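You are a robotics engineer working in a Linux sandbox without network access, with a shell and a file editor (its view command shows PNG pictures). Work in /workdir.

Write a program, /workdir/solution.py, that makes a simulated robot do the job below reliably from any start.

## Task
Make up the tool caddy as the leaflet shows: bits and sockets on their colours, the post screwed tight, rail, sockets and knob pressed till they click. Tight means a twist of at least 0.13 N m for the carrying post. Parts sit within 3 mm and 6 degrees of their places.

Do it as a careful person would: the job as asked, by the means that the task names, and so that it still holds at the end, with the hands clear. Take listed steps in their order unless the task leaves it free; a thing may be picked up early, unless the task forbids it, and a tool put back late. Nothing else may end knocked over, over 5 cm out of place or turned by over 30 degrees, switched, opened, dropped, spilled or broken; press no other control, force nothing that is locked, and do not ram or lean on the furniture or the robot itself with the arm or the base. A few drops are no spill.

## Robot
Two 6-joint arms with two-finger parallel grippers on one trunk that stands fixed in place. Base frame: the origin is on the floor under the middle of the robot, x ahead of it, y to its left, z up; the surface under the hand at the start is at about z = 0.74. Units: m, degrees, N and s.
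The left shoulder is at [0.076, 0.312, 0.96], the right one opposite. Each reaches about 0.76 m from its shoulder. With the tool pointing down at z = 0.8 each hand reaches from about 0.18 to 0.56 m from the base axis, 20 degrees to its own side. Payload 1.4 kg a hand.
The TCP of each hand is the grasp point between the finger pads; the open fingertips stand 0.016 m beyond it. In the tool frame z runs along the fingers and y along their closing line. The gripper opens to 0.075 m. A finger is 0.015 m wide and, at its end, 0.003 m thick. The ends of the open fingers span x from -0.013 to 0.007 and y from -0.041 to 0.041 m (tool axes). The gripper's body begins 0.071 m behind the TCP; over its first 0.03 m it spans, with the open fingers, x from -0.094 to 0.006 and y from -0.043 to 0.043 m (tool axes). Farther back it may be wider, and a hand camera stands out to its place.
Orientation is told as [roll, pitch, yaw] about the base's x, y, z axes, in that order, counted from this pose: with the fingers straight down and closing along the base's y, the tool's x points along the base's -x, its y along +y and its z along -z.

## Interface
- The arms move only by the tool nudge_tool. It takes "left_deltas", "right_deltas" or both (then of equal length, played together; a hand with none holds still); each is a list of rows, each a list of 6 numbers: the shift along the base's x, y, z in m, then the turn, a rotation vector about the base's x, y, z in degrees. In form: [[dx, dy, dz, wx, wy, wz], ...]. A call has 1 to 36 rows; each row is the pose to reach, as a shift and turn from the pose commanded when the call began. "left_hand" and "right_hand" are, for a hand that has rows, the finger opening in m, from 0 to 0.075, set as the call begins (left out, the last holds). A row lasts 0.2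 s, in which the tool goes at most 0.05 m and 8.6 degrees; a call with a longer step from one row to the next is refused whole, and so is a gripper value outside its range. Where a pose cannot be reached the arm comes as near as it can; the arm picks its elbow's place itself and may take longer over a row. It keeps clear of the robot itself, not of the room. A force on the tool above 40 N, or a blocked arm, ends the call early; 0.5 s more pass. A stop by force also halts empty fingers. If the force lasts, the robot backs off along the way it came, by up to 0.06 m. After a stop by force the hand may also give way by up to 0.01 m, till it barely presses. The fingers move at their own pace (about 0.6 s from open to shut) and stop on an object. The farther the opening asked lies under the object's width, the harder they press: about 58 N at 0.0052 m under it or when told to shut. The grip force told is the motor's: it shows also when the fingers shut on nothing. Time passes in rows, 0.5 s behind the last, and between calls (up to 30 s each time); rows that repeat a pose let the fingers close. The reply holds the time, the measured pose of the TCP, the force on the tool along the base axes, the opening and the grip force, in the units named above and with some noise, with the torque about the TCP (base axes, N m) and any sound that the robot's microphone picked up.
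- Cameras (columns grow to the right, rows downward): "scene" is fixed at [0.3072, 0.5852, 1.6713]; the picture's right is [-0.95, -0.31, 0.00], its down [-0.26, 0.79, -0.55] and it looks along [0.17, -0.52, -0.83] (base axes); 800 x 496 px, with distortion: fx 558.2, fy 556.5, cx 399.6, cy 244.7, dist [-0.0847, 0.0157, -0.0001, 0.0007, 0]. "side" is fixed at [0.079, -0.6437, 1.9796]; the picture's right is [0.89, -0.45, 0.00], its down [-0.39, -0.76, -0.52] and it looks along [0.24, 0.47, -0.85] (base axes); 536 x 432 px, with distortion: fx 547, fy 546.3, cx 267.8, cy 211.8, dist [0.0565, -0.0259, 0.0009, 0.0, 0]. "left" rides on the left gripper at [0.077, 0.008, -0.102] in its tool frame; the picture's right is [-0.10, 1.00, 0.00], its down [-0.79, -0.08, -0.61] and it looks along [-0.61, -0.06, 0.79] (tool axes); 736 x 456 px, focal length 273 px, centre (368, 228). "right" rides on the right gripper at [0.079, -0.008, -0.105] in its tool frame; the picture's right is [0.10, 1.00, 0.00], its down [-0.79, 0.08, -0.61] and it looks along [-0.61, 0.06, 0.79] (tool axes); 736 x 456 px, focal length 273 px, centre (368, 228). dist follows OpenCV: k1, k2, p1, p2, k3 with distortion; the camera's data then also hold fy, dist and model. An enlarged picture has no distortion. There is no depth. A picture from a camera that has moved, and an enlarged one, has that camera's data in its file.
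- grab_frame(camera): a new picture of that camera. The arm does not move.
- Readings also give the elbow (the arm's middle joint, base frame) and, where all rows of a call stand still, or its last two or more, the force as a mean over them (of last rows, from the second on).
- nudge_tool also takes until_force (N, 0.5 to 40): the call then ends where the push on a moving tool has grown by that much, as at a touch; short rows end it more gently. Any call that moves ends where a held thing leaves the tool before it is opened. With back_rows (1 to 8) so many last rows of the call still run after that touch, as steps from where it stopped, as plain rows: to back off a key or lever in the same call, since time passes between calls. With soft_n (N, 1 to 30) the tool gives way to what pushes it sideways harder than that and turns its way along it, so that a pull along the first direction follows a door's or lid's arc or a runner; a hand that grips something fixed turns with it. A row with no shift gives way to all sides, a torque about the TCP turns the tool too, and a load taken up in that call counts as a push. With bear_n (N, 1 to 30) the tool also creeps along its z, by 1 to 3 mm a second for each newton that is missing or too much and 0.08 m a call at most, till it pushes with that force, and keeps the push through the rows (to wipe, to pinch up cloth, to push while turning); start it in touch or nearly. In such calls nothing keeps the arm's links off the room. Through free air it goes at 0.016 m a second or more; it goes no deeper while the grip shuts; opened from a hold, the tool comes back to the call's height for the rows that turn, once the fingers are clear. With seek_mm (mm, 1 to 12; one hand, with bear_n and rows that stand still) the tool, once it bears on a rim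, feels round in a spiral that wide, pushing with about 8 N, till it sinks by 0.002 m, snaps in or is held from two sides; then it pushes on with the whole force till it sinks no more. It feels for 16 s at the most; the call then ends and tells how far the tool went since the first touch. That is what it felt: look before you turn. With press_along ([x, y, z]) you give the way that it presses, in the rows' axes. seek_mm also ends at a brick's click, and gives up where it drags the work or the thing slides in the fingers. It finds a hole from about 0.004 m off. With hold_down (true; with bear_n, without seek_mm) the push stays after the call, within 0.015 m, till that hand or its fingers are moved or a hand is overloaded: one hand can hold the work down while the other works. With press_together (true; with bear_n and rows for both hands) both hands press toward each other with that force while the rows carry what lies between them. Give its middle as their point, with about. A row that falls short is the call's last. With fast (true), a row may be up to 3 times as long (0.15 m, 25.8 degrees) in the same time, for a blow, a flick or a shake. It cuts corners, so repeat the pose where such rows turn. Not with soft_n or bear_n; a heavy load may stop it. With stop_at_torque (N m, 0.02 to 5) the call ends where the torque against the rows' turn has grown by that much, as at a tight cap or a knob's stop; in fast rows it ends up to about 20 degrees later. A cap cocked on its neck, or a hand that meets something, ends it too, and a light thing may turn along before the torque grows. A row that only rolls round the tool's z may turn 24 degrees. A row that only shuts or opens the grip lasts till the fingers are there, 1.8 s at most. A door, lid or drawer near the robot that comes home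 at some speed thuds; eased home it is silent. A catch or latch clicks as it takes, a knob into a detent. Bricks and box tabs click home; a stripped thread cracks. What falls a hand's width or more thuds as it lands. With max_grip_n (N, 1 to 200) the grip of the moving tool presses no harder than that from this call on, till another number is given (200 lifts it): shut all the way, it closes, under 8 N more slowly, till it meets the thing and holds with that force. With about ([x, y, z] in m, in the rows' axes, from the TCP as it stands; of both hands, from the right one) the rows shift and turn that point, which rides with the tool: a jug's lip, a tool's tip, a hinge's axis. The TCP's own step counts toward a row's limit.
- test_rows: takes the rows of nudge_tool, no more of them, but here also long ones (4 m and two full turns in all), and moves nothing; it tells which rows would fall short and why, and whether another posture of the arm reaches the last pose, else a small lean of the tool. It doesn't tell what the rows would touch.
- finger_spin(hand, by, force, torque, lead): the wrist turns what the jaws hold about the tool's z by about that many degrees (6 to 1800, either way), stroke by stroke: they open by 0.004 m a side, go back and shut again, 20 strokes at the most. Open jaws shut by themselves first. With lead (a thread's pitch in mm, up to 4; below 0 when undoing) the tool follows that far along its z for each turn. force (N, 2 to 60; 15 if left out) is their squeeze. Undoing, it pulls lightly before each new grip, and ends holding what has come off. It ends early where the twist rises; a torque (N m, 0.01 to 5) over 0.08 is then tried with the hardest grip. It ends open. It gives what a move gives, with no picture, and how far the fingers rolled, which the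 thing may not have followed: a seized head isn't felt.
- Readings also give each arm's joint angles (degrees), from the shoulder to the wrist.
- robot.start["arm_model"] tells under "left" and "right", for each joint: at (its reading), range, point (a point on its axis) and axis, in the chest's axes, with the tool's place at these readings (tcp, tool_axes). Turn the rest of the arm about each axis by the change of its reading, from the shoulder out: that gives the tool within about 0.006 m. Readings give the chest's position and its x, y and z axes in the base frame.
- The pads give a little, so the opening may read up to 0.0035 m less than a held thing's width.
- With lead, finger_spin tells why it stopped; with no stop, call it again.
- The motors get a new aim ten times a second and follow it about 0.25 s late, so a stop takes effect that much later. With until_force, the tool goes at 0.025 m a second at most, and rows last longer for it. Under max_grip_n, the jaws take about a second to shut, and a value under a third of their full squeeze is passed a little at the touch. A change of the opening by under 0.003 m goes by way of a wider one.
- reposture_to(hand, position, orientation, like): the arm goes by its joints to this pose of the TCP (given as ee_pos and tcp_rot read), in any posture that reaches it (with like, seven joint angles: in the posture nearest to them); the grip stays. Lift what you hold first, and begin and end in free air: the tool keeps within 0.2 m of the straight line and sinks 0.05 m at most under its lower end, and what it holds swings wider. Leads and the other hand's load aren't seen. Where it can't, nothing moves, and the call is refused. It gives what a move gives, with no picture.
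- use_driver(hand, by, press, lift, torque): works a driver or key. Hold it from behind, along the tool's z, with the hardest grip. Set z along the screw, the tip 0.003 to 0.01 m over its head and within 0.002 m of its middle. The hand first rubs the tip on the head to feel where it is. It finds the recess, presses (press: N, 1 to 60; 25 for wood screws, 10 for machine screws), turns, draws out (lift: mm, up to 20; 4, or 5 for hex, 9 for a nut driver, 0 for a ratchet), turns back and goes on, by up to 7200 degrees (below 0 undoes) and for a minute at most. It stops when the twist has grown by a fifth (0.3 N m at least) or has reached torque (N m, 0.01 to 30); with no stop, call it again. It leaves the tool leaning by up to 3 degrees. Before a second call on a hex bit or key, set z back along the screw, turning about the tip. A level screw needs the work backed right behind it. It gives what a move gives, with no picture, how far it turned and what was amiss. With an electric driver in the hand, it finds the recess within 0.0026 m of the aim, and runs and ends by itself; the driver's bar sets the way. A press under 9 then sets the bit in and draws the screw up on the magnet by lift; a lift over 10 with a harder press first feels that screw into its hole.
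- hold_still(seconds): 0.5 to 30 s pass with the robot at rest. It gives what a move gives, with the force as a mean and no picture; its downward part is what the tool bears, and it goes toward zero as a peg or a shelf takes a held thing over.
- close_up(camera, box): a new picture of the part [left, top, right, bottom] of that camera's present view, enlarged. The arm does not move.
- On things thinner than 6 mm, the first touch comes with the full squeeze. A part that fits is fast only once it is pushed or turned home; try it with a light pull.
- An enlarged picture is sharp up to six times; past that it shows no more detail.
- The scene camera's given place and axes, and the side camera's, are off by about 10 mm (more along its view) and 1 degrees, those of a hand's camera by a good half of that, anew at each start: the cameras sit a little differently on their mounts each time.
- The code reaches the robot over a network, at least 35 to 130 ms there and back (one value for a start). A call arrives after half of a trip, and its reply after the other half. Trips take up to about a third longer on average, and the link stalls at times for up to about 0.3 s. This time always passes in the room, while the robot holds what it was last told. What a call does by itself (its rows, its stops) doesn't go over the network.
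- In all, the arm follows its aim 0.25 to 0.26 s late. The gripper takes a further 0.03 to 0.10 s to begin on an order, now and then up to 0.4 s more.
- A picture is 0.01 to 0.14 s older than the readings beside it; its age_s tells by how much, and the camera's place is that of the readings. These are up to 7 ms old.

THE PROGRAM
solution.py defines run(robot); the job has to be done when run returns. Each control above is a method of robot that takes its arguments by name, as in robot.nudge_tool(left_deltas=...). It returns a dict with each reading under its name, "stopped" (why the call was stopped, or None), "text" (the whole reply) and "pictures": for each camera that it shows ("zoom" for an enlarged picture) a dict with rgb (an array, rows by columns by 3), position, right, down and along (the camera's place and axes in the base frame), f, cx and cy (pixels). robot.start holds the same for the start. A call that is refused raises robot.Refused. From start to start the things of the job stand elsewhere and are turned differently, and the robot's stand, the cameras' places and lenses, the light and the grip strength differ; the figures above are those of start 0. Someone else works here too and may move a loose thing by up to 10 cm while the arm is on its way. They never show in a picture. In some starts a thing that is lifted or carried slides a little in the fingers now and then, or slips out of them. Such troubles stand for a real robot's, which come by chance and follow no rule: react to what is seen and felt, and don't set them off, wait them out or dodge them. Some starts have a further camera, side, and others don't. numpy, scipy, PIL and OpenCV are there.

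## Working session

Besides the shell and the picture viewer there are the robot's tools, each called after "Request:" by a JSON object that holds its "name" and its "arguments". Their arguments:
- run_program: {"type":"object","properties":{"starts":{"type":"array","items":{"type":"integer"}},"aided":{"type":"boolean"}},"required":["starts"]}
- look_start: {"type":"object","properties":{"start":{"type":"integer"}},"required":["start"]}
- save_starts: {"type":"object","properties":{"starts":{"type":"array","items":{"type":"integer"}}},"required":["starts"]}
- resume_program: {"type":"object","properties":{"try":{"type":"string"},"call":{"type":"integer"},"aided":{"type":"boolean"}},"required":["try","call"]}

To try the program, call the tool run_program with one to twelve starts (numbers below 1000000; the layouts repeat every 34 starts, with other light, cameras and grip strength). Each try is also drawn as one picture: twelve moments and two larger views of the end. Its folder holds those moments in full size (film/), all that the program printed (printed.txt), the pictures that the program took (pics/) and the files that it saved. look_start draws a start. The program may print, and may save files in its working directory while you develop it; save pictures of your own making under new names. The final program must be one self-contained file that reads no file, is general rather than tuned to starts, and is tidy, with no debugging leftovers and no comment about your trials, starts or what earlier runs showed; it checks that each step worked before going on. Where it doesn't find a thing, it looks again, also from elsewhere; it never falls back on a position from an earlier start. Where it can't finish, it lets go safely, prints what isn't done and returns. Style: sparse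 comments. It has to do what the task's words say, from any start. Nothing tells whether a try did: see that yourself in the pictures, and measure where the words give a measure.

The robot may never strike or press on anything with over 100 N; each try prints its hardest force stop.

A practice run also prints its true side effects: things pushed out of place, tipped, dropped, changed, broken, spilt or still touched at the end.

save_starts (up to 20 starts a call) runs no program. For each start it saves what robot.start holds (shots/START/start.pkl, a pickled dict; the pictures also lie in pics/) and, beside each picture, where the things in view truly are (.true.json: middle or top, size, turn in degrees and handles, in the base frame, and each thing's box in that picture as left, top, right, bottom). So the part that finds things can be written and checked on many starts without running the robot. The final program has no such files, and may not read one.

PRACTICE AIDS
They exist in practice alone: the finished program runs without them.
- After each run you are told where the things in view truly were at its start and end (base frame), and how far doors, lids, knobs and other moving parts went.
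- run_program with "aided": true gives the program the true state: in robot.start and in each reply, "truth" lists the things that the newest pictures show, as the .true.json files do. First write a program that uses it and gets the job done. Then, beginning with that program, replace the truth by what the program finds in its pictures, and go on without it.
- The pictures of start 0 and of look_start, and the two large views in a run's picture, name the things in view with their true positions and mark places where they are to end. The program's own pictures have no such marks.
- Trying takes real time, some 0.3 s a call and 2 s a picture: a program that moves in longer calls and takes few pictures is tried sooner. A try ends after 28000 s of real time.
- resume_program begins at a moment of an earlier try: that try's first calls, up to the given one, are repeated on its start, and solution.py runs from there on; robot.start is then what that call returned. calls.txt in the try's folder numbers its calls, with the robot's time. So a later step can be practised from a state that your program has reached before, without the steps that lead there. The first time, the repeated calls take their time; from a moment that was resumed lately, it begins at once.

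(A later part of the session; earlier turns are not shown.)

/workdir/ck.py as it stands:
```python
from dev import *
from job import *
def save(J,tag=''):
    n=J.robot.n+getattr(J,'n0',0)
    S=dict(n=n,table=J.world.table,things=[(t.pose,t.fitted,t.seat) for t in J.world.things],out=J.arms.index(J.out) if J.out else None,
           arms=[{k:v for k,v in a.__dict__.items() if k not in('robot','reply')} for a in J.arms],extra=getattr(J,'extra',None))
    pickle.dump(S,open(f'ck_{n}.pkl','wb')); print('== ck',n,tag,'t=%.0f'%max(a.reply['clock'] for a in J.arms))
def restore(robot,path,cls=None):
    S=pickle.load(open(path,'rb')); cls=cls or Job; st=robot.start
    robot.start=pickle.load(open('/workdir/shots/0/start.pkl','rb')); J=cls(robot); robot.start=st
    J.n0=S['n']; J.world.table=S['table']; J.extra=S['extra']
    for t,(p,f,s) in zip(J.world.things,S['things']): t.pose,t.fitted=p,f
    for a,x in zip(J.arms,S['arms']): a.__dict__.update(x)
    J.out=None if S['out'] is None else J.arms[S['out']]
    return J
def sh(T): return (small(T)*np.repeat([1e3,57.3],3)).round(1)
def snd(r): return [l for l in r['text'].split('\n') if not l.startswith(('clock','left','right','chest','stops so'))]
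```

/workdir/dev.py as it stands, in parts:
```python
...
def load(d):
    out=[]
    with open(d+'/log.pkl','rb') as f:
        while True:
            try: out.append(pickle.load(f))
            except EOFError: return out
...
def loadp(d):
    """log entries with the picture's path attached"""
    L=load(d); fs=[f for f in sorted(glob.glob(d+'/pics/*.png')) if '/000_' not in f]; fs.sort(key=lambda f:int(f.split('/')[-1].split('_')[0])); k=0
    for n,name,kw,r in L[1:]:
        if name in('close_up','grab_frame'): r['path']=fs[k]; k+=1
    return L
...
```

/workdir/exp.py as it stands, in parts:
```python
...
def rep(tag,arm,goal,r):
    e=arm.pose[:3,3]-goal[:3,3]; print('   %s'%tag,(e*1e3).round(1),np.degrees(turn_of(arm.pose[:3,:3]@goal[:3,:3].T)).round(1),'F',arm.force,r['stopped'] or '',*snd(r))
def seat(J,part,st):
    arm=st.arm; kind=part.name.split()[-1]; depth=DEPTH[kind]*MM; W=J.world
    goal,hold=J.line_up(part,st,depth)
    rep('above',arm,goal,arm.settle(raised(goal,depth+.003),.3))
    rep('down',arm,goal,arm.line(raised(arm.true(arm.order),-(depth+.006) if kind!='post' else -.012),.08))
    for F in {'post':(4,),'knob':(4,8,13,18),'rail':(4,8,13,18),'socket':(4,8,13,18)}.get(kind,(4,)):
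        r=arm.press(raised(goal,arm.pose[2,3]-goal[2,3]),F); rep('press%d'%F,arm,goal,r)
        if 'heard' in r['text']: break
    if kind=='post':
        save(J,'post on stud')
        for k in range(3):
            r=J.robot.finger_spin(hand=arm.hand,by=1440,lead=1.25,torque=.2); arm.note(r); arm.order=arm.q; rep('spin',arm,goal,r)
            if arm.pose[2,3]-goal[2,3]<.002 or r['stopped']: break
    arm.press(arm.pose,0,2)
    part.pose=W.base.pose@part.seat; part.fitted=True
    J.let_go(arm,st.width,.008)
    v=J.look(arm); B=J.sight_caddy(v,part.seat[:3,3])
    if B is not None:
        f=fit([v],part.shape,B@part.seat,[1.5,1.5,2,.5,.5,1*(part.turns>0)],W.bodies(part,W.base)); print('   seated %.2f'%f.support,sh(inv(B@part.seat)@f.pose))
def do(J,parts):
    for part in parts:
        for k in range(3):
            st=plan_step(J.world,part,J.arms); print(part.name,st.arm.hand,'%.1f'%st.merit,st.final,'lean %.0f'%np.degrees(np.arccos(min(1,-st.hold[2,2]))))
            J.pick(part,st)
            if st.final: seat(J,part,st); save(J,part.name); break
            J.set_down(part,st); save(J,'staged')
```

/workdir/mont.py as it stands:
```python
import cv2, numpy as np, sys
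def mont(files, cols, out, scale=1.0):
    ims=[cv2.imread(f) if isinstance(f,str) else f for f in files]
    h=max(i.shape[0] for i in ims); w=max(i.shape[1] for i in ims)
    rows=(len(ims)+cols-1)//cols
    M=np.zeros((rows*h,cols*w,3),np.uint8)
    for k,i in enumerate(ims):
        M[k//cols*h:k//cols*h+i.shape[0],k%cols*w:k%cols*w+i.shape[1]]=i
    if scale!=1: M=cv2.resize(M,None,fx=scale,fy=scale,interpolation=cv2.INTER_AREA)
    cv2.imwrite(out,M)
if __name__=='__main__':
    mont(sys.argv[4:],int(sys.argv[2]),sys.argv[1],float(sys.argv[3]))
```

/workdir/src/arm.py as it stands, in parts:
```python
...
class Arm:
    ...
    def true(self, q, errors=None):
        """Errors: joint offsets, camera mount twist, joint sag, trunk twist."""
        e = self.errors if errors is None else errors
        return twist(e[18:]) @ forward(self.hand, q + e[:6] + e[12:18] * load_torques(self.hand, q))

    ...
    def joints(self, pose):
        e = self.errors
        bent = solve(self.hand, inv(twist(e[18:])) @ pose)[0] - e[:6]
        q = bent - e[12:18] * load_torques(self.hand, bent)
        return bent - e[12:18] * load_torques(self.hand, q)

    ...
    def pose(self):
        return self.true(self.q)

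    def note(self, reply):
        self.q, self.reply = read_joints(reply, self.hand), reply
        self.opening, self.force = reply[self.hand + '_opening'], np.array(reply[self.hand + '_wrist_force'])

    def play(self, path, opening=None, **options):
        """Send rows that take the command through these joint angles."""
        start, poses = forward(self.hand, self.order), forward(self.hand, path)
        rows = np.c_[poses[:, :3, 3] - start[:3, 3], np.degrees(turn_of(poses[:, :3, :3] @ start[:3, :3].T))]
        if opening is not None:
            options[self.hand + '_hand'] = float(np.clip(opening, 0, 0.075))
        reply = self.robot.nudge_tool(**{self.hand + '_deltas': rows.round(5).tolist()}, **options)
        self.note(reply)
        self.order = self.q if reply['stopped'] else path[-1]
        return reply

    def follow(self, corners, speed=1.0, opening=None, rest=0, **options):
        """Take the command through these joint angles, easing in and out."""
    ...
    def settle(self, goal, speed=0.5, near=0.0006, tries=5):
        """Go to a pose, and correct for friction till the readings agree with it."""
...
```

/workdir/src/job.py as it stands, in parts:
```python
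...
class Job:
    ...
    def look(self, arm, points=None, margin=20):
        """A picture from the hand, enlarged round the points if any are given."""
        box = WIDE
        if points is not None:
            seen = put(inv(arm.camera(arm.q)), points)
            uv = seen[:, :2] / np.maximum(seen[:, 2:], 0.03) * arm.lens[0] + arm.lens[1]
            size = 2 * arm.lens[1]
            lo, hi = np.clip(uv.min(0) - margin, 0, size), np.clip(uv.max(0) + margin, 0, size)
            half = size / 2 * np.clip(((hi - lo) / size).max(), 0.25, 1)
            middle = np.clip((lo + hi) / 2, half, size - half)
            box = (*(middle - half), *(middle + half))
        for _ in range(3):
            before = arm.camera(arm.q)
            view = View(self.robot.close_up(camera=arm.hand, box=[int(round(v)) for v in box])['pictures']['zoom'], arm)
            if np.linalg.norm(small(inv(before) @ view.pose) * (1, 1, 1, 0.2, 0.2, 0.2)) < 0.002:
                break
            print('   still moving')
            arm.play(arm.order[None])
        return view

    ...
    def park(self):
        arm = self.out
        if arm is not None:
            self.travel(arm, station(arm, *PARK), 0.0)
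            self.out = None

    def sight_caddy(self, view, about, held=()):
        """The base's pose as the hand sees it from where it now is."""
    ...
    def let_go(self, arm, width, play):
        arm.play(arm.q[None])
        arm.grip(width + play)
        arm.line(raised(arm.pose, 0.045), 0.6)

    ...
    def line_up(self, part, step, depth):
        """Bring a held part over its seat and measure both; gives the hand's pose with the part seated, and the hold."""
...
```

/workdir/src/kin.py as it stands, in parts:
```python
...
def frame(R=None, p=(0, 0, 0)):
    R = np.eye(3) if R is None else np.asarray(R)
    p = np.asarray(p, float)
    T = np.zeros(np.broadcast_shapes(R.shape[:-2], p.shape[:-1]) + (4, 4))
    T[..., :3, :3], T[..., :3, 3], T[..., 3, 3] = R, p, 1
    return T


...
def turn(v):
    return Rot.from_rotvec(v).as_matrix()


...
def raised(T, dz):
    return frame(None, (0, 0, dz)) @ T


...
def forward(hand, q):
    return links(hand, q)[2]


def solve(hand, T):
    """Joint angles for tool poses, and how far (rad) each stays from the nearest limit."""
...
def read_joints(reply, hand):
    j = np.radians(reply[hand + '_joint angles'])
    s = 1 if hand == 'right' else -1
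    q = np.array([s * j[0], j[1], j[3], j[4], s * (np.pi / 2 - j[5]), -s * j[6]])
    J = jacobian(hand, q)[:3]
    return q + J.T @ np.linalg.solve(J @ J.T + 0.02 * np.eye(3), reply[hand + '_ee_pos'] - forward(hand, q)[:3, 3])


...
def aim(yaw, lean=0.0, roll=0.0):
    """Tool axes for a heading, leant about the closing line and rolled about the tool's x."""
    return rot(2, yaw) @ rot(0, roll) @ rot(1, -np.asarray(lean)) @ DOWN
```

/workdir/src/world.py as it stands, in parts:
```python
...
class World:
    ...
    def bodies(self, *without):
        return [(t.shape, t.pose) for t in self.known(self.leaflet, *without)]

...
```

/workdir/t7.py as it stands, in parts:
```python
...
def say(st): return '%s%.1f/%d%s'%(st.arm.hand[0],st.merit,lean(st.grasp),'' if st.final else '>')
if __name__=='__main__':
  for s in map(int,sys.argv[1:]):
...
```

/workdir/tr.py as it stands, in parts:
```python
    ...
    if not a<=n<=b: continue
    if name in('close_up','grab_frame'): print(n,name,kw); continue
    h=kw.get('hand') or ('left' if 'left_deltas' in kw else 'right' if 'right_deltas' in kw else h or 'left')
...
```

Request:
{"name": "resume_program", "arguments": {"try": "017_start0", "call": 438, "aided": true}}

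```text
start 0: the program ran to its end; ended at 934 s after 295 calls; force stops 0; side effects: none; picture: runs/018_start0/film.png
truly, at the start (base frame, m): caddy base middle [0.485, 0.031, 0.757], turned -95.0 degrees; bit holder middle [0.539, 0.317, 0.754], turned 74.0 degrees; red ringed bit middle [0.433, 0.26, 0.769], turned -90.0 degrees; orange ringed bit middle [0.478, 0.296, 0.769], turned -90.0 degrees; yellow ringed bit middle [0.433, 0.368, 0.769], turned -90.0 degrees; green ringed bit middle [0.478, 0.332, 0.769], turned -90.0 degrees; blue ringed bit middle [0.478, 0.26, 0.769], turned -90.0 degrees; purple ringed bit middle [0.433, 0.332, 0.769], turned -90.0 degrees; white ringed bit middle [0.478, 0.368, 0.769], turned -90.0 degrees; black ringed bit middle [0.433, 0.296, 0.769], turned -90.0 degrees; pocket level middle [0.711, 0.359, 0.751], turned 67.0 degrees; bit driver middle [0.47, -0.424, 0.753], turned -94.0 degrees; socket rail middle [0.518, -0.169, 0.753], turned 0.0 degrees; red ringed socket middle [0.466, -0.335, 0.758], turned 93.0 degrees; orange ringed socket middle [0.632, 0.002, 0.754], turned -130.0 degrees; yellow ringed socket middle [0.582, -0.345, 0.758], turned -117.0 degrees
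truly, at the end (base frame, m): caddy base middle [0.418, 0.05, 0.757], turned -95.0 degrees; bit holder middle [0.539, 0.317, 0.754], turned 74.0 degrees; red ringed bit middle [0.433, 0.26, 0.769], turned -90.0 degrees; orange ringed bit middle [0.478, 0.296, 0.769], turned -90.0 degrees; yellow ringed bit middle [0.433, 0.368, 0.769], turned -90.0 degrees; green ringed bit middle [0.478, 0.332, 0.769], turned -90.0 degrees; blue ringed bit middle [0.478, 0.26, 0.769], turned -90.0 degrees; purple ringed bit middle [0.433, 0.332, 0.769], turned -90.0 degrees; white ringed bit middle [0.478, 0.368, 0.769], turned -90.0 degrees; black ringed bit middle [0.433, 0.296, 0.769], turned -90.0 degrees; pocket level middle [0.451, 0.115, 0.771], turned -94.0 degrees; bit driver middle [0.486, 0.043, 0.769], turned 175.0 degrees; socket rail middle [0.404, 0.051, 0.766], turned -95.0 degrees; red ringed socket middle [0.405, 0.138, 0.786], turned 132.0 degrees; orange ringed socket middle [0.413, 0.11, 0.786], turned -140.0 degrees; yellow ringed socket middle [0.398, 0.069, 0.786], turned 143.0 degrees
 -1.9  0.2  0.2 -0.   0. ]
== ck 644 yellow socket t=821
green socket right -2.1 True lean 0
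   pick 0.81 [-0.5 -0.6  0.4  0.   0.  -0. ]
   grip 20.7 of 21.8 [-1.   1.2 -9.1  0.7  0.5 -0.3]
   held 0.59 200 [-2.4 -0.6 -0.2 -0.1  0.7  0. ]
   base 0.93 162 [-0.1  0.3  0.6 -0.3  0.1  0. ]
   carrier 0.70 81 [-0.1 -0.2  0.1 -0.  -0.  -0. ]
   above [ 0.7  0.4 16.5] [ 0.1 -0.4  0. ] F [-1.4 -0.5  9.1] 
   down [ 0.7  0.4 15.8] [ 0.2 -0.7 -0.1] F [-1.6  0.7 12.4] 
   press4 [-0.2  0.7 17.5] [ 0.1 -0.8  0. ] F [1.1 0.5 3.3] 
   press8 [-0.5  0.3 16.9] [ 0.1 -0.7  0.1] F [0.7 0.2 5.2] 
   press13 [-1.1 -0.1 15.8] [-0.2 -0.5  0.2] F [-0.2 -0.1 10.9] 
   press18 [-1.1 -0.4 14.9] [-0.3 -0.7  0.1] F [ 0.   0.3 16.4] 
   base 0.93 197 [ 0.4 -0.2  1.  -0.3  0.1 -0.1]
   seated 0.43 [-2.5 -2.1  0.1 -0.1  0.   0. ]
== ck 671 green socket t=858
blue socket right -3.5 True lean 42
   pick 0.90 [-1.2  1.3  0.7 -0.  -0.   0. ]
   grip 22.6 of 24.0 [-7.6  0.7 -6.9  0.6  0.2 -0.4]
   resync [ 0.001 -0.     0.001 -0.009 -0.031 -0.014]
   held 0.49 225 [-2.7 -0.5 -1.2  0.   1.  -0. ]
   base 0.94 172 [ 0.9  0.7  0.5 -0.1  0.1 -0.1]
   carrier 0.71 95 [-0.4 -0.3  0.5 -0.   0.   0.2]
   above [ 1.3  1.8 16.3] [ 0.8 -0.1  0.1] F [-3.2 -1.1  7.4] 
   down [11.  11.6 13.6] [ 3.2 -2.4  0.6] F [-2.6 -1.5  8.2] 
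   press4 [ 1.9  4.8 15.4] [ 1.8 -1.7  0.8] F [1.4 1.3 2.5] 
   press8 [ 1.   2.  12.8] [ 1.  -1.5  0.7] F [1.3 1.6 3.1] 
   press13 [0.2 0.7 8.7] [ 0.5 -1.7  0.8] F [1.  1.7 7.4] 
   press18 [-1.3 -0.1  4.8] [ 0.4 -1.5  0.7] F [-0.7 -0.9 14.4] 
   base 0.82 218 [-0.7 -0.5 -0.1 -0.3  0.2  0.1]
   seated 0.59 [ 0.8 -0.2 -1.   0.1 -0.2 -0. ]
== ck 699 blue socket t=894
purple socket right -0.4 True lean 0
   resync [-0.001  0.001  0.005  0.     0.026  0.014]
   pick 0.79 [ 0.1  1.   0.  -0.   0.  -0. ]
   grip 24.9 of 26.0 [  0.2   0.6   0.6   0.1   0.1 -60.1]
   held 0.95 192 [-0.1 -0.7  0.4 -0.  -0.  -0. ]
   base 0.98 147 [ 0.4  1.3  0.6 -0.   0.2 -0.3]
   carrier 0.59 66 [ 0.5 -0.5  0.   0.  -0.   0.1]
   above [-0.3  0.  11.3] [ 0.   0.1 -0. ] F [ 0.1 -1.  -1. ] 
   down [1.9 1.4 8.8] [ 0.4 -0.4 -0.1] F [0.3 0.1 3.7] 
   press4 [1.  1.9 8.6] [ 0.3 -0.1  0.1] F [-1.2 -0.5  3.4] 
   press8 [1.  1.4 7.8] [0.1 0.  0. ] F [-0.3  0.   8.1] 
   press13 [1.1 1.1 7.3] [-0.1  0.   0. ] F [ 0.3 -0.9 13.7] 
   press18 [1.  1.  6.6] [-0.2  0.2  0. ] F [ 2.7  1.6 17.9] 
   base 0.96 188 [-1.1 -1.9  0.9 -0.   0.1  0.3]
   seated 0.60 [1.3 2.2 3.1 0.1 0.  0. ]
== ck 731 purple socket t=930
```

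```bash
cd /workdir && grep -n '^x ' runs/018_start0/printed.txt; sed -n '/^rail/,/yellow socket t=/p' runs/018_start0/printed.txt | cut -c1-150; python3 - <<'E'
from off import *
from mont import mont
L=loadp('runs/018_start0')
P={n:r['path'] for n,name,kw,r in L if 'path' in r}
print(list(P))
ks=list(P)[-18:]; ks=[ks[i] for i in (1,2,4,5,7,8,10,11,13,14,16,17)]
mont([P[k] for k in ks],3,'v/a.png',0.66)
E
```

```text
4:x 15 0 [(0.771, 0)] [(0.771, 0)] 0.0234 [-0.02, -0.05, -0.99]
7:x 30 0 [(0.77, 1)] [(0.771, 1)] 0.0233 [0.08, -0.14, -1.17]
10:x 45 0 [(0.771, 0)] [(0.771, 0)] 0.0231 [0.16, 0.22, -1.19]
13:x 30 -10 [(0.768, 1)] [(0.769, 1)] 0.0231 [-0.08, 0.08, -1.02]
16:x 30 20 [(0.767, 0)] [(0.768, 0)] 0.023 [0.09, 0.04, -1.07]
rail left -2.3 True lean 8
   pick 0.74 [0.3 2.5 0.3 0.1 0.3 0. ]
   grip 23.0 of 24.0 [-0.1  0.5 -1.3 -0.2  0.3  0.1]
   held 0.81 182 [ 0.9  1.3 -1.4  0.1  0.4  0.2]
   base 0.92 123 [ 1.1  4.  -0.1 -0.4  0.1 -0.2]
   above [-1.3  0.8  9.5] [-0.   0.3 -0. ] F [-0.3  0.7 -0.7] 
   down [ 0.1 -0.1  1.2] [-0.2 -0.1 -0. ] F [-0.3  0.4  1.4] 
   press4 [-0.1  0.7 -0.5] [ 0.2 -0.1 -0.1] F [-1.8  0.5  4.2]  heard: snap
   base 0.94 215 [ 1.6 -1.2  0.2 -0.3  0.  -0.3]
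   seated 0.82 [ 0.1  0.2 -0.  -0.   0.  -0. ]
== ck 551 rail t=703
red socket right -2.3 True lean 30
   pick 0.88 [-0.8  0.4  0.2 -0.  -0.   0. ]
   grip 15.4 of 17.0 [ 0.7 -0.8  0.6  0.3  0.1  0.1]
   held 0.96 194 [ 0.3 -0.8  0.4 -0.2 -0.   0. ]
   base 0.94 173 [-3.1 -2.8  0.9 -0.1 -0.3  0. ]
   carrier 0.75 183 [ 0.5  0.4  0.1  0.   0.  -0.1]
   above [ 0.  -0.1 11.6] [-0.1  0.2  0.1] F [ 2.   3.5 -0.9] 
   down [0.1 1.5 8.6] [ 0.3 -0.1  0.1] F [-1.3 -2.7  3.7] 
   press4 [-0.3  1.   8.5] [ 0.3 -0.1  0.2] F [1.8 1.4 2.8] 
   press8 [-0.1 -0.   7. ] [ 0.1 -0.1  0.1] F [-1.3 -1.1  8.3] 
   press13 [-1.6  0.8  6. ] [-0.2 -0.1  0.3] F [ 0.6  0.9 15.4] 
   press18 [-4.   0.4  4.4] [-0.5 -0.3  0.4] F [-2.2 -0.7 18.4] 
   base 0.96 155 [-1.2  0.7  0.7 -0.1 -0.   0.2]
   seated 0.61 [-0.3  0.9  4.6  0.1 -0.  -0. ]
== ck 582 red socket t=741
orange socket right -4.5 True lean 47
   pick 0.88 [-0.8  0.6 -1.1  0.  -0.   0. ]
   grip 16.5 of 18.0 [ -0.9  -0.3   0.5 -29.3  -0.2 -27.3]
   resync [-0.006  0.001 -0.001  0.001 -0.021  0.012]
   held 0.96 213 [ 0.9 -0.7 -1.1 -0.1  0.7  0. ]
   base 0.99 133 [ 0.1 -0.  -0.1 -0.1 -0.  -0. ]
   carrier 0.67 141 [ 0.2 -0.6  0.6  0.  -0.   0.6]
   above [ 0.3  0.2 11.8] [ 0.1 -0.   0.2] F [ 0.1 -0.5 -0.5] 
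   down [3.6 4.2 8.4] [ 1.  -0.9 -0. ] F [-2.1 -2.1  3.7] 
   press4 [1.1 3.1 8.9] [ 1.  -0.7 -0. ] F [1.2 2.  1.9] 
   press8 [-0.2  2.6  7. ] [ 0.8 -0.6 -0.2] F [0.8 1.  6.4] 
   press13 [-1.3  1.7  5.6] [ 0.8 -0.7 -0.2] F [ 2.3  2.4 10.4] 
   press18 [ 4.7  5.  12.2] [ 2.3 -2.4 -0.8] F [0.2 0.  0.3] stopped in row 4 (right hand): the arm was blocked; the commanded pose is now the measure
   base 0.99 135 [ 0.3  0.8  0.2 -0.1 -0.1 -0.1]
   seated 0.34 [ 0.8 -1.3 -0.4  0.1 -0.1  0. ]
== ck 614 orange socket t=779
yellow socket right -3.2 True lean 24
   resync [ 0.011  0.014 -0.005  0.018 -0.03   0.029]
   pick 0.66 [ 1.6  1.7  0.3  0.   0.  -0. ]
   grip 18.2 of 19.2 [  0.3  -0.2   3.1 -44.6   0.4 100.7]
   resync [ 0.003 -0.001 -0.009  0.004 -0.001 -0.007]
   held 0.82 164 [ 0.7 -0.6  0.7 -0.   0.6  0. ]
   base 0.93 192 [-0.5 -0.4  0.9 -0.4  0.1  0.3]
   carrier 0.74 121 [ 0.7 -0.6 -0.  -0.  -0.   0.1]
   above [-1.6  1.4 21.1] [ 0.1 -0.8  0.3] F [-1.4 -2.6 -0.5] 
   down [-0.4  1.6  8.7] [ 0.2 -0.8  0.2] F [0.3 0.5 1.2] 
   press4 [-1.2  1.5  8.2] [ 0.2 -0.7  0.3] F [-0.3 -0.3  3.6] 
   press8 [-1.6  0.2  6.8] [-0.  -0.4  0.4] F [ 0.3 -1.3  5.2] 
   press13 [-2.   0.5  5.8] [ 0.1 -0.3  0.4] F [ 1.4  0.4 10.6] 
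   press18 [-2.7 -0.5  4.6] [-0.3 -0.4  0.5] F [-0.9 -1.3 17.1] 
   base 0.94 201 [ 0.2 -0.1  1.3 -0.4  0.1  0. ]
   seated 0.55 [ 0.4 -1.9  0.2  0.2 -0.   0. ]
== ck 644 yellow socket t=821
[6, 21, 38, 54, 71, 89, 100, 113, 117, 128, 144, 148, 161, 176, 181, 195, 206, 210, 217, 233, 237, 245, 261, 266, 277, 293]
```

View /workdir/v/a.png

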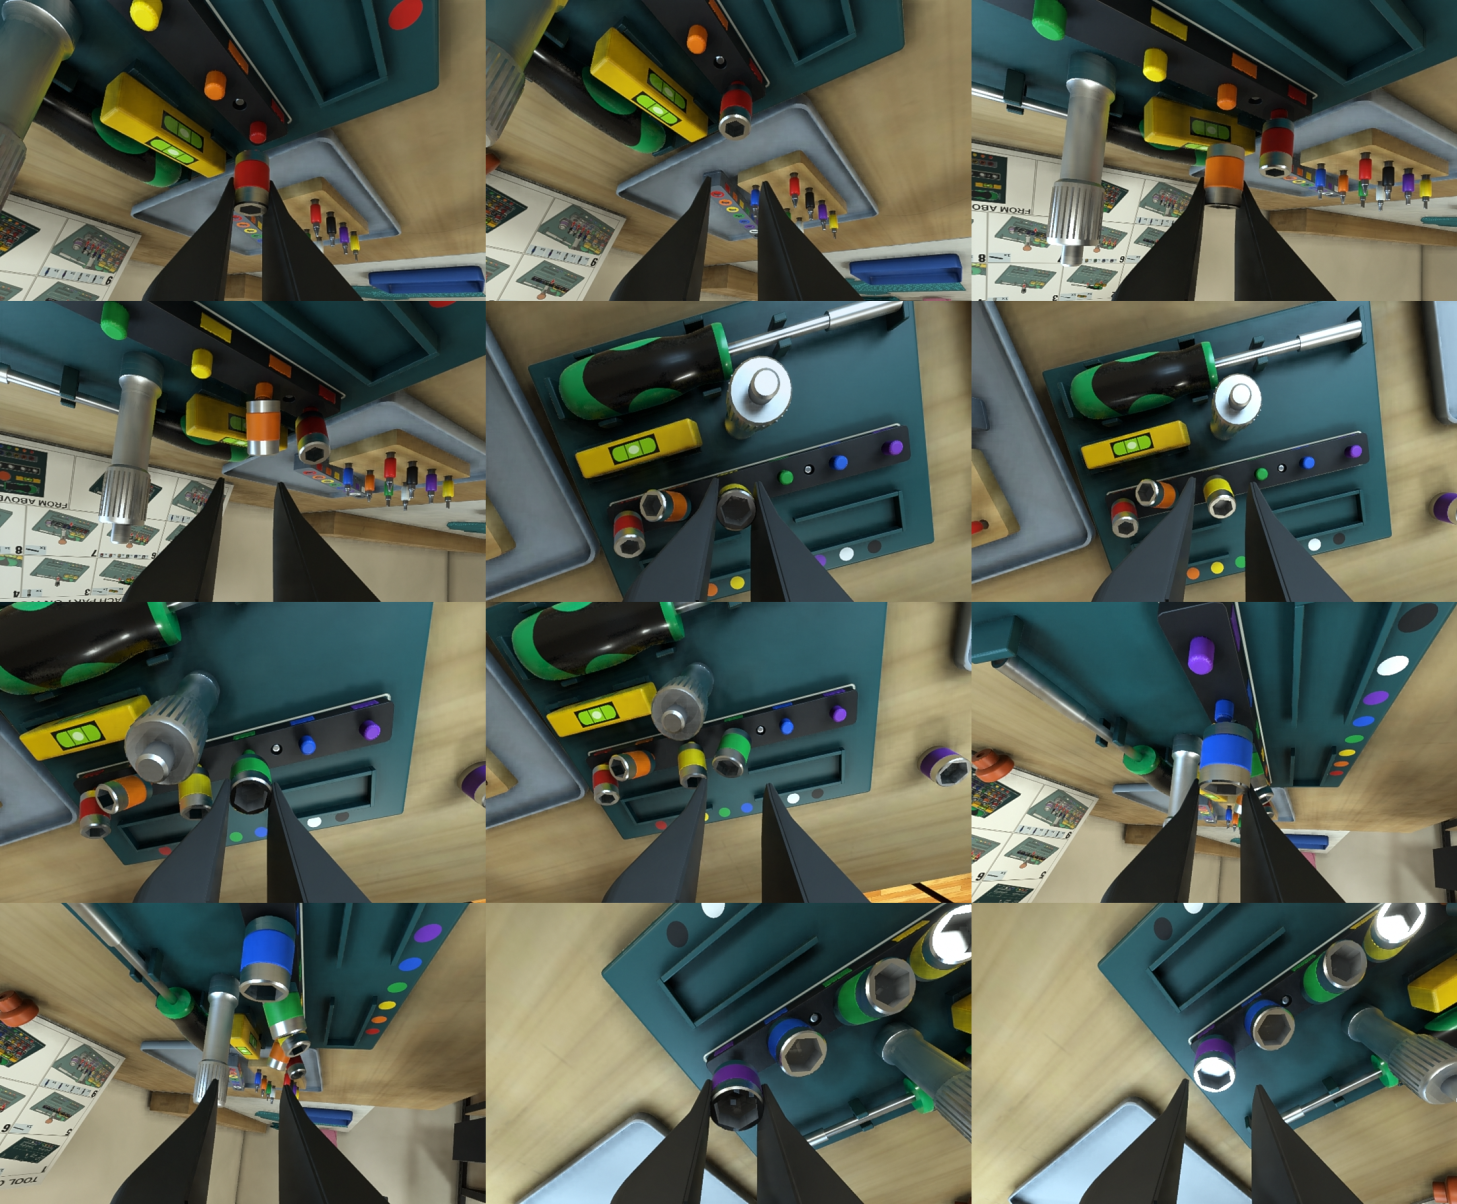

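```bash
cd /workdir && cat > solution.py <<'E'
import sys; sys.path.insert(0,'/workdir')
from exp import *
import exp
def seat(J,part,st):
    arm=st.arm; depth=.009; W=J.world
    goal,hold=J.line_up(part,st,depth)
    rep('above',arm,goal,arm.settle(raised(goal,depth+.002),.3))
    r=arm.play(np.array([arm.order]*3),bear_n=12,seek_mm=4,press_along=[0,0,-1]); rep('seek t=%.0f'%r['clock'],arm,goal,r)
    J.look(arm)
    r=arm.play(arm.order[None]); rep('then',arm,goal,r); arm.order=arm.q
    part.pose=W.base.pose@part.seat; part.fitted=True
    J.let_go(arm,st.width,.008)
    v=J.look(arm); B=J.sight_caddy(v,part.seat[:3,3])
    if B is not None:
        f=fit([v],part.shape,B@part.seat,[1.5,1.5,4,.5,.5,1*(part.turns>0)],W.bodies(part,W.base)); print('   seated %.2f'%f.support,sh(inv(B@part.seat)@f.pose))
exp.seat=seat
def run(robot):
    J=restore(Rec(robot),'/workdir/runs/018_start0/ck_551.pkl'); W=J.world
    do(J,W.sockets)
    J.park()
E
```

```text
(no output)
```

Request:
{"name": "resume_program", "arguments": {"try": "018_start0", "call": 551, "aided": true}}

```text
start 0: the program ran to its end; ended at 932 s after 169 calls; force stops 0; side effects: none; picture: runs/019_start0/film.png
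truly, at the start (base frame, m): caddy base middle [0.485, 0.031, 0.757], turned -95.0 degrees; bit holder middle [0.539, 0.317, 0.754], turned 74.0 degrees; red ringed bit middle [0.433, 0.26, 0.769], turned -90.0 degrees; orange ringed bit middle [0.478, 0.296, 0.769], turned -90.0 degrees; yellow ringed bit middle [0.433, 0.368, 0.769], turned -90.0 degrees; green ringed bit middle [0.478, 0.332, 0.769], turned -90.0 degrees; blue ringed bit middle [0.478, 0.26, 0.769], turned -90.0 degrees; purple ringed bit middle [0.433, 0.332, 0.769], turned -90.0 degrees; white ringed bit middle [0.478, 0.368, 0.769], turned -90.0 degrees; black ringed bit middle [0.433, 0.296, 0.769], turned -90.0 degrees; pocket level middle [0.711, 0.359, 0.751], turned 67.0 degrees; bit driver middle [0.47, -0.424, 0.753], turned -94.0 degrees; socket rail middle [0.518, -0.169, 0.753], turned 0.0 degrees; red ringed socket middle [0.466, -0.335, 0.758], turned 93.0 degrees; orange ringed socket middle [0.632, 0.002, 0.754], turned -130.0 degrees; yellow ringed socket middle [0.582, -0.345, 0.758], turned -117.0 degrees
truly, at the end (base frame, m): caddy base middle [0.418, 0.05, 0.757], turned -95.0 degrees; bit holder middle [0.539, 0.317, 0.754], turned 74.0 degrees; red ringed bit middle [0.433, 0.26, 0.769], turned -90.0 degrees; orange ringed bit middle [0.478, 0.296, 0.769], turned -90.0 degrees; yellow ringed bit middle [0.433, 0.368, 0.769], turned -90.0 degrees; green ringed bit middle [0.478, 0.332, 0.769], turned -90.0 degrees; blue ringed bit middle [0.478, 0.26, 0.769], turned -90.0 degrees; purple ringed bit middle [0.433, 0.332, 0.769], turned -90.0 degrees; white ringed bit middle [0.478, 0.368, 0.769], turned -90.0 degrees; black ringed bit middle [0.433, 0.296, 0.769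], turned -90.0 degrees; pocket level middle [0.451, 0.115, 0.771], turned -94.0 degrees; bit driver middle [0.486, 0.043, 0.769], turned 175.0 degrees; socket rail middle [0.404, 0.051, 0.766], turned -95.0 degrees; red ringed socket middle [0.412, 0.141, 0.78], turned 137.0 degrees; orange ringed socket middle [0.408, 0.105, 0.78], turned -155.0 degrees; yellow ringed socket middle [0.405, 0.07, 0.78], turned 146.0 degrees
 -0.3 -0. ]
   held 0.93 192 [-0.8 -0.7 -0.2  0.   0.7 -0. ]
   base 0.95 126 [ 1.   1.8  1.  -0.3  0.2 -0.1]
   carrier 0.67 79 [-0.1 -0.3  0.1 -0.  -0.  -0.5]
   above [-0.1 -0.3  9.7] [ 0.   0.1 -0.1] F [ 0.4  1.  -1.2] 
   seek t=844 [0.3 0.5 0.7] [ 0.6 -0.7  0.2] F [ 0.  1. -2.] stopped in row 3 (right hand): it sank and bears again, or is held from two sides; the commanded pose is now the measured one the right tool went since the first touch: [-0.0001, -0.0001, -0.005] heard: snap stopped in row 3 (right hand): it sank and bears again, or is held from two sides; the commanded pose is now the measured one
   then [0.3 0.6 0.6] [ 0.6 -0.7  0.3] F [ 0.8  0.2 -0.1] 
   base 0.94 154 [-0.2 -0.6  1.  -0.3  0.1 -0. ]
   seated 0.90 [0.4 0.6 2.  0.3 0.2 0. ]
== ck 661 green socket t=848
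blue socket right -3.5 True lean 42
   pick 0.91 [-1.6 -0.2  0.7 -0.  -0.  -0. ]
   grip 23.9 of 24.0 [ 1.2 -0.4  0.9  0.1 -0.3  0.3]
   resync [-0.007 -0.001 -0.004  0.001 -0.021 -0.016]
   held 0.95 214 [ 1.4 -0.6  2.1  0.1  0.9 -0. ]
   base 0.94 235 [-0.8 -1.   0.2 -0.   0.2  0.1]
   carrier 0.83 95 [-0.3 -0.4  0.3 -0.  -0.  -0.1]
   above [ 0.4  0.  11.2] [0.  0.  0.1] F [-0.4  0.3  0.7] 
   seek t=878 [ 1.  -0.5 -0.4] [ 1.   0.1 -0.2] F [ 1.6  1.2 -0.6] stopped in row 3 (right hand): it sank and bears again, or is held from two sides; the commanded pose is now the measured one the right tool went since the first touch: [0.0, -0.0002, -0.0048] heard: snap stopped in row 3 (right hand): it sank and bears again, or is held from two sides; the commanded pose is now the measured one
   then [ 0.6 -0.  -0.5] [ 1.   0.1 -0.1] F [ 0.3  0.3 -0.3] 
   base 0.94 176 [ 0.8  0.2 -0.1 -0.3  0.1 -0. ]
   seated 0.92 [ 0.1 -0.4  0.7  0.   0.5  0. ]
== ck 690 blue socket t=882
purple socket right -0.4 True lean 0
   pick 0.80 [ 0.3  0.4  0.  -0.   0.  -0. ]
   grip 24.8 of 26.0 [ -0.5   0.    0.8  -0.1  -0.  -59.9]
   held 0.93 189 [ 0.6 -0.7 -1.1 -0.1 -1.3  0. ]
   base 0.97 144 [-0.4  1.1  0.7 -0.   0.2 -0.2]
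   carrier 0.71 72 [-0.6 -0.6  0.3  0.   0.   0.1]
   above [-0.3 -0.3 10.9] [-0.2  0.3  0. ] F [-3.4 -2.2 -0.5] 
   seek t=924 [2.1 1.7 7.7] [ 2.8 -0.3 -0.7] F [-2.6 -2.2  9.6]  the right tool went since the first touch: [0.0004, 0.0, 0.0001]
   then [2.4 1.5 7.9] [ 2.8 -0.3 -0.6] F [-0.3 -0.3  8.5] 
   base 0.96 185 [-1.  -1.5  0.8  0.   0.1  0.2]
   seated 0.37 [ 2.1  1.1  1.2  0.  -0.   0. ]
== ck 717 purple socket t=928
   resync [ 0.003  0.004 -0.025 -0.031  0.028  0.009]
```

```bash
cd /workdir && sed -n '1,/green socket right/p' runs/019_start0/printed.txt | sed 's/stopped in row 3 (right hand)://; s/; the commanded pose is now the measured one//; s/stopped in row.*//' | cut -c1-230; python3 - <<'E'
from off import *
from mont import mont
L=loadp('runs/019_start0')
P={n:r['path'] for n,name,kw,r in L if 'path' in r}
ks=list(P); ks=[ks[i] for i in (1,2,3,6,10,14,21,22,23)]
mont([P[k] for k in ks],3,'v/a.png',0.66)
E
```

```text
red socket right -2.3 True lean 30
   pick 0.89 [-1.1  0.6  0.1 -0.  -0.   0. ]
   grip 15.3 of 17.0 [-0.6  0.1  0.7 -0.1 -0.  -0.2]
   held 0.96 198 [-0.3 -0.7  0.3 -0.1  0.   0. ]
   base 0.95 175 [-3.4 -2.9  1.2 -0.1 -0.3 -0. ]
   carrier 0.82 187 [ 0.5  0.3  0.3  0.   0.  -0.5]
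   above [-0.2 -0.   8.2] [ 0.   0.  -0.1] F [-1.2 -1.7 -0.2] 
   seek t=735 [ 0.3 -0.4  0.3] [ 0.1 -0.1 -0.1] F [1.4 2.2 0.5]  it sank and bears again, or is held from two sides the right tool went since the first touch: [0.0, 0.0001, -0.0044] heard: snap 
   then [ 0.5 -0.3  0.2] [ 0.1 -0.2 -0.1] F [1.7 1.7 0.8] 
   base 0.98 162 [ 0.1  0.4  1.  -0.2 -0.   0.2]
   seated 0.94 [ 1.2  0.5  1.3  0.  -0.1  0. ]
== ck 580 red socket t=739
orange socket right -4.5 True lean 47
   pick 0.88 [-1.4  1.2 -1.1  0.  -0.   0. ]
   grip 16.4 of 18.0 [ -0.2  -0.4   0.5 -29.2   0.2 -27.2]
   resync [-0.006  0.    -0.005  0.    -0.013  0.01 ]
   held 0.96 207 [ 2.  -0.9  0.1 -0.4  0.2 -0. ]
   base 1.00 128 [-0.5  0.6  0.2 -0.1 -0.  -0.1]
   carrier 0.61 144 [-0.1 -0.5  0.1  0.  -0.   0.4]
   above [ 0.8 -1.4 19.9] [ 0.5 -0.6 -0.6] F [-0.7  0.6  0.5] 
   seek t=765 [ 1.5 -1.8  0.7] [ 0.2 -2.3 -0.9] F [0.7 0.6 0.5]  it sank and bears again, or is held from two sides the right tool went since the first touch: [-0.0005, 0.0002, -0.0053] heard: snap 
   then [ 1.4 -1.7  0.6] [ 0.2 -2.3 -0.9] F [ 0.1  1.  -0.2] 
   base 1.00 91 [-0.3  1.7  0.4 -0.1 -0.  -0.2]
   seated 0.89 [ 0.8 -0.   0.8  0.5 -0.1 -0. ]
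== ck 604 orange socket t=769
yellow socket right -3.2 True lean 24
   resync [ 0.002  0.01  -0.004  0.023 -0.002  0.006]
   pick 0.66 [1.6 0.7 0.3 0.  0.  0. ]
   grip 18.3 of 19.2 [ -0.2   0.4  -1.1 -44.8   0.2 100.6]
   resync [ 0.002 -0.001 -0.006  0.005  0.01  -0.006]
   held 0.83 167 [-0.7 -0.7  0.8 -0.   0.2  0. ]
   base 0.85 186 [-0.5 -1.4  1.2 -0.3  0.1  0.6]
   carrier 0.77 118 [ 0.2 -0.5  0.1 -0.  -0.  -0.4]
   above [-0.7  0.4  9.4] [-0.1 -0.1  0.1] F [-1.6 -4.8  0.4] 
   seek t=807 [1.  0.1 0.9] [-1.1 -1.8 -0. ] F [ 2.4  1.4 -0.8]  it sank and bears again, or is held from two sides the right tool went since the first touch: [-0.0005, 0.0003, -0.0054] heard: snap 
   then [0.8 0.2 0.6] [-1.1 -1.8 -0. ] F [ 0.  -1.3  0.7] 
   base 0.92 190 [ 0.4 -0.4  1.2 -0.5  0.1 -0.2]
   seated 0.82 [-0.1  0.2  3.1  0.5 -0.2 -0. ]
== ck 635 yellow socket t=811
green socket right -2.1 True lean 0
```

View /workdir/v/a.png

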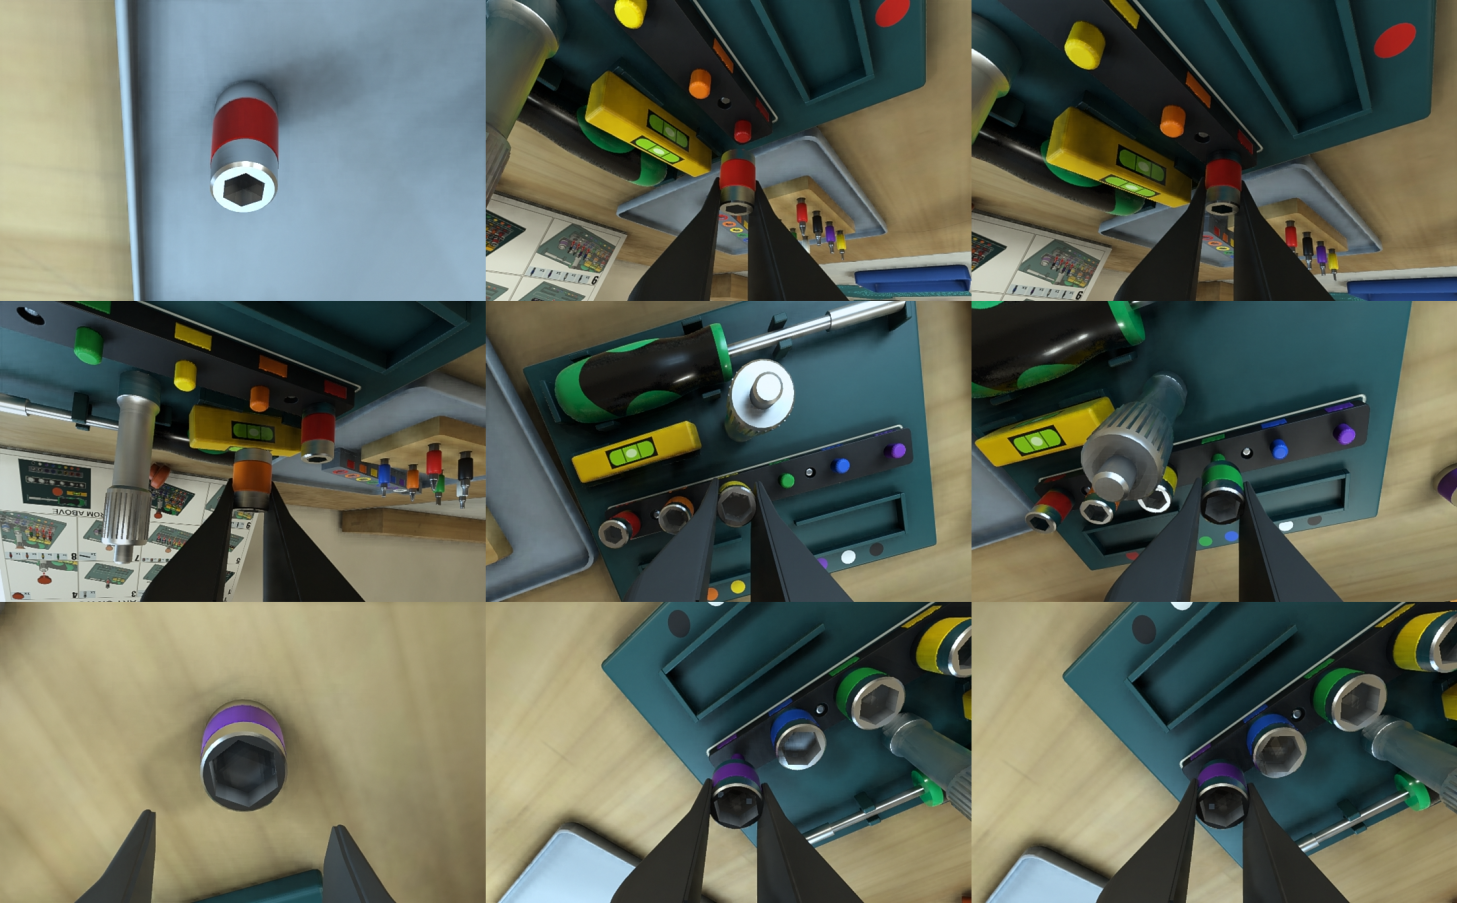

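```bash
cd /workdir && cat > fr.py <<'E'
from off import *
import matplotlib; matplotlib.use('Agg'); import matplotlib.pyplot as plt
def series(dr):
    L=load(dr); st=L[0][3]; out=[]
    C={h:forward(h,read_joints(st,h)) for h in ARM_Y}; Q={h:read_joints(st,h) for h in ARM_Y}
    for n,name,kw,r in L[1:]:
        if name!='nudge_tool':
            if name not in('close_up','grab_frame'): break
            continue
        if r['stopped']: break
        for h in ARM_Y:
            if h+'_deltas' in kw:
                rows=np.array(kw[h+'_deltas']); P=frame(turn(np.radians(rows[:,3:]))@C[h][:3,:3],C[h][:3,3]+rows[:,:3])
                o0=solve(h,C[h])[0]; o=solve(h,P)[0]; q=read_joints(r,h)
                out.append((n,h,len(rows),np.degrees(o[-1]-o0),np.degrees(Q[h]-o0),np.degrees(q-o[-1]),r[h+'_wrist_force'],q)); C[h]=P[-1]; Q[h]=q
    return out
if __name__=='__main__':
    S=series('runs/014_start0')
    fig,ax=plt.subplots(2,6,figsize=(18,7))
    for i,h in enumerate(ARM_Y):
        s=[x for x in S if x[1]==h and abs(x[6][2])<2.5]; D=np.array([x[3] for x in s]); E0=np.array([x[4] for x in s]); E=np.array([x[5] for x in s])
        for j in range(6):
            ax[i,j].scatter(D[:,j],E[:,j],c=E0[:,j]-np.median(E0[:,j]),cmap='coolwarm',s=14,vmin=-.3,vmax=.3,edgecolors='k',linewidths=.3); ax[i,j].set_xscale('symlog',linthresh=.1); ax[i,j].set_ylim(-.8,.8); ax[i,j].grid()
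    plt.tight_layout(); plt.savefig('v/a.png',dpi=80)
E
python3 fr.py
```

```text
Traceback (most recent call last):
  File "/workdir/fr.py", line 2, in <module>
    import matplotlib; matplotlib.use('Agg'); import matplotlib.pyplot as plt
    ^^^^^^^^^^^^^^^^^
ModuleNotFoundError: No module named 'matplotlib'
```

View /workdir/v/a.png

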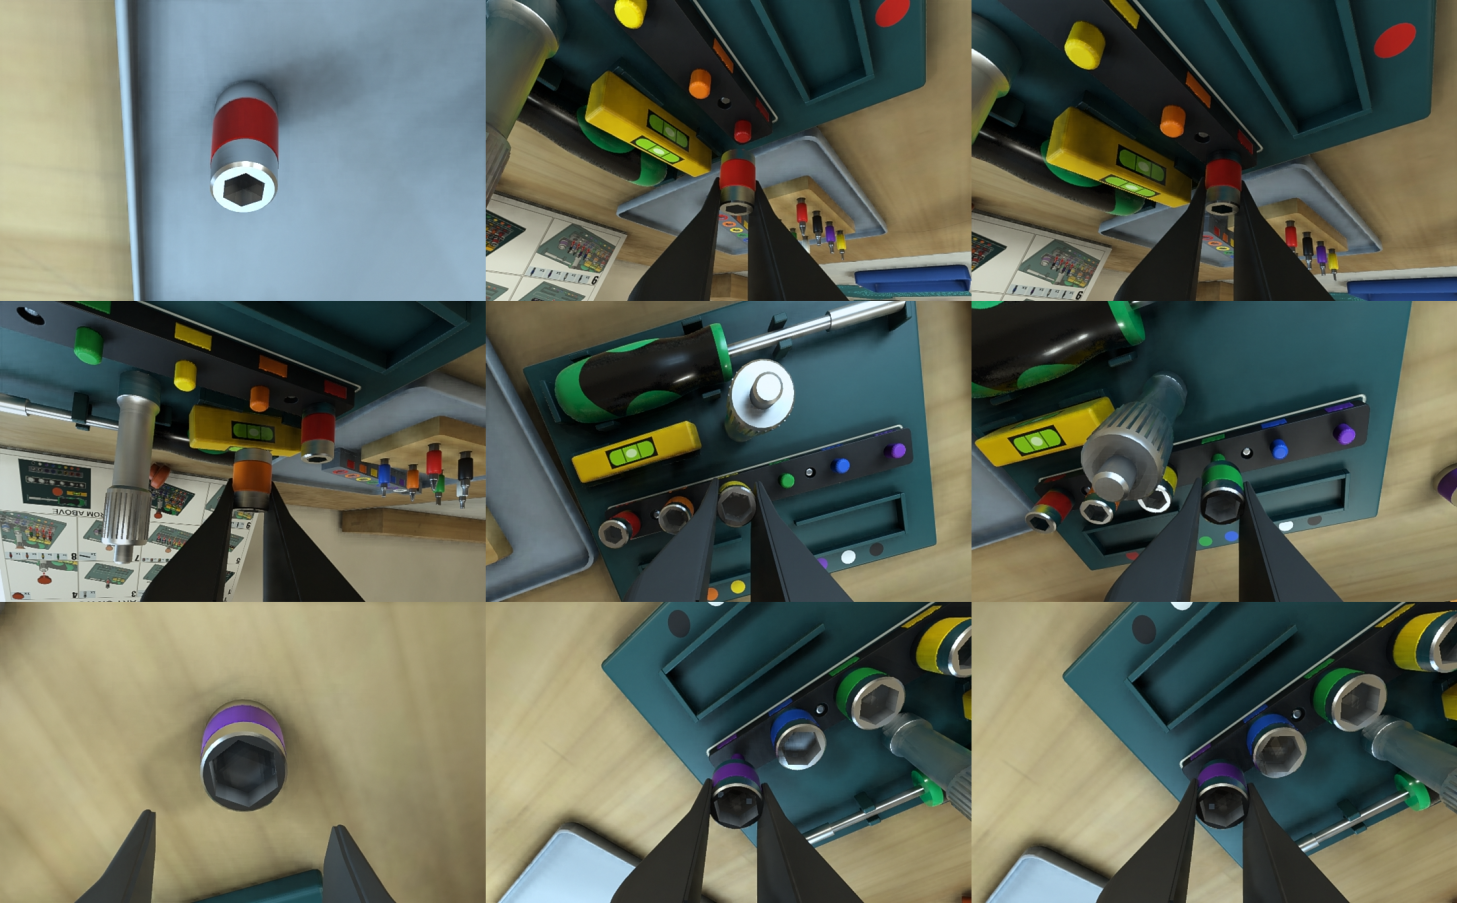

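```bash
cd /workdir && cat > solution.py <<'E'
import sys; sys.path.insert(0,'/workdir')
from exp import *
import arm as AM
def run(robot):
    J=Job(Rec(robot)); arm=J.arms[1]; arm.errors=np.zeros(24)
    arm.follow([arm.joints(frame(aim(.6,.3),(.42,-.03,.9)))],1,rest=3)
    def f(x): return ' '.join('%3d'%round(v*100) for v in x)
    for j in (0,1,2,3,4):
        q0=arm.q.copy(); o0=arm.order.copy(); out=[]; oth=0
        seq=np.cumsum([.1]*8+[-.1]*12+[.1]*4)
        for c in seq:
            o=o0.copy(); o[j]+=np.radians(c); arm.play(o[None]); d=np.degrees(arm.q-q0); out.append(d[j]); d[j]=0; oth=max(oth,abs(d).max())
        if j==0: print('cmd',f(seq))
        print('j%d '%(j+1),f(out),'others %.2f'%oth)
    for step,rows in ((.002,1),(.002,4),(.004,4)):
        T=arm.true(arm.order); P=arm.pose; o=[]
        for k in list(range(1,7))+list(range(5,-1,-1)):
            arm.play(np.linspace(arm.order,arm.joints(raised(T,-k*step)),rows+1)[1:]); o.append((arm.pose[:3,3]-P[:3,3]+[0,0,k*step])*1e3)
        print(step,rows); print(np.array(o).T.round(1))
E
sed -i 's/rows.round(5)/rows.round(7)/' src/arm.py
```

```text
(no output)
```

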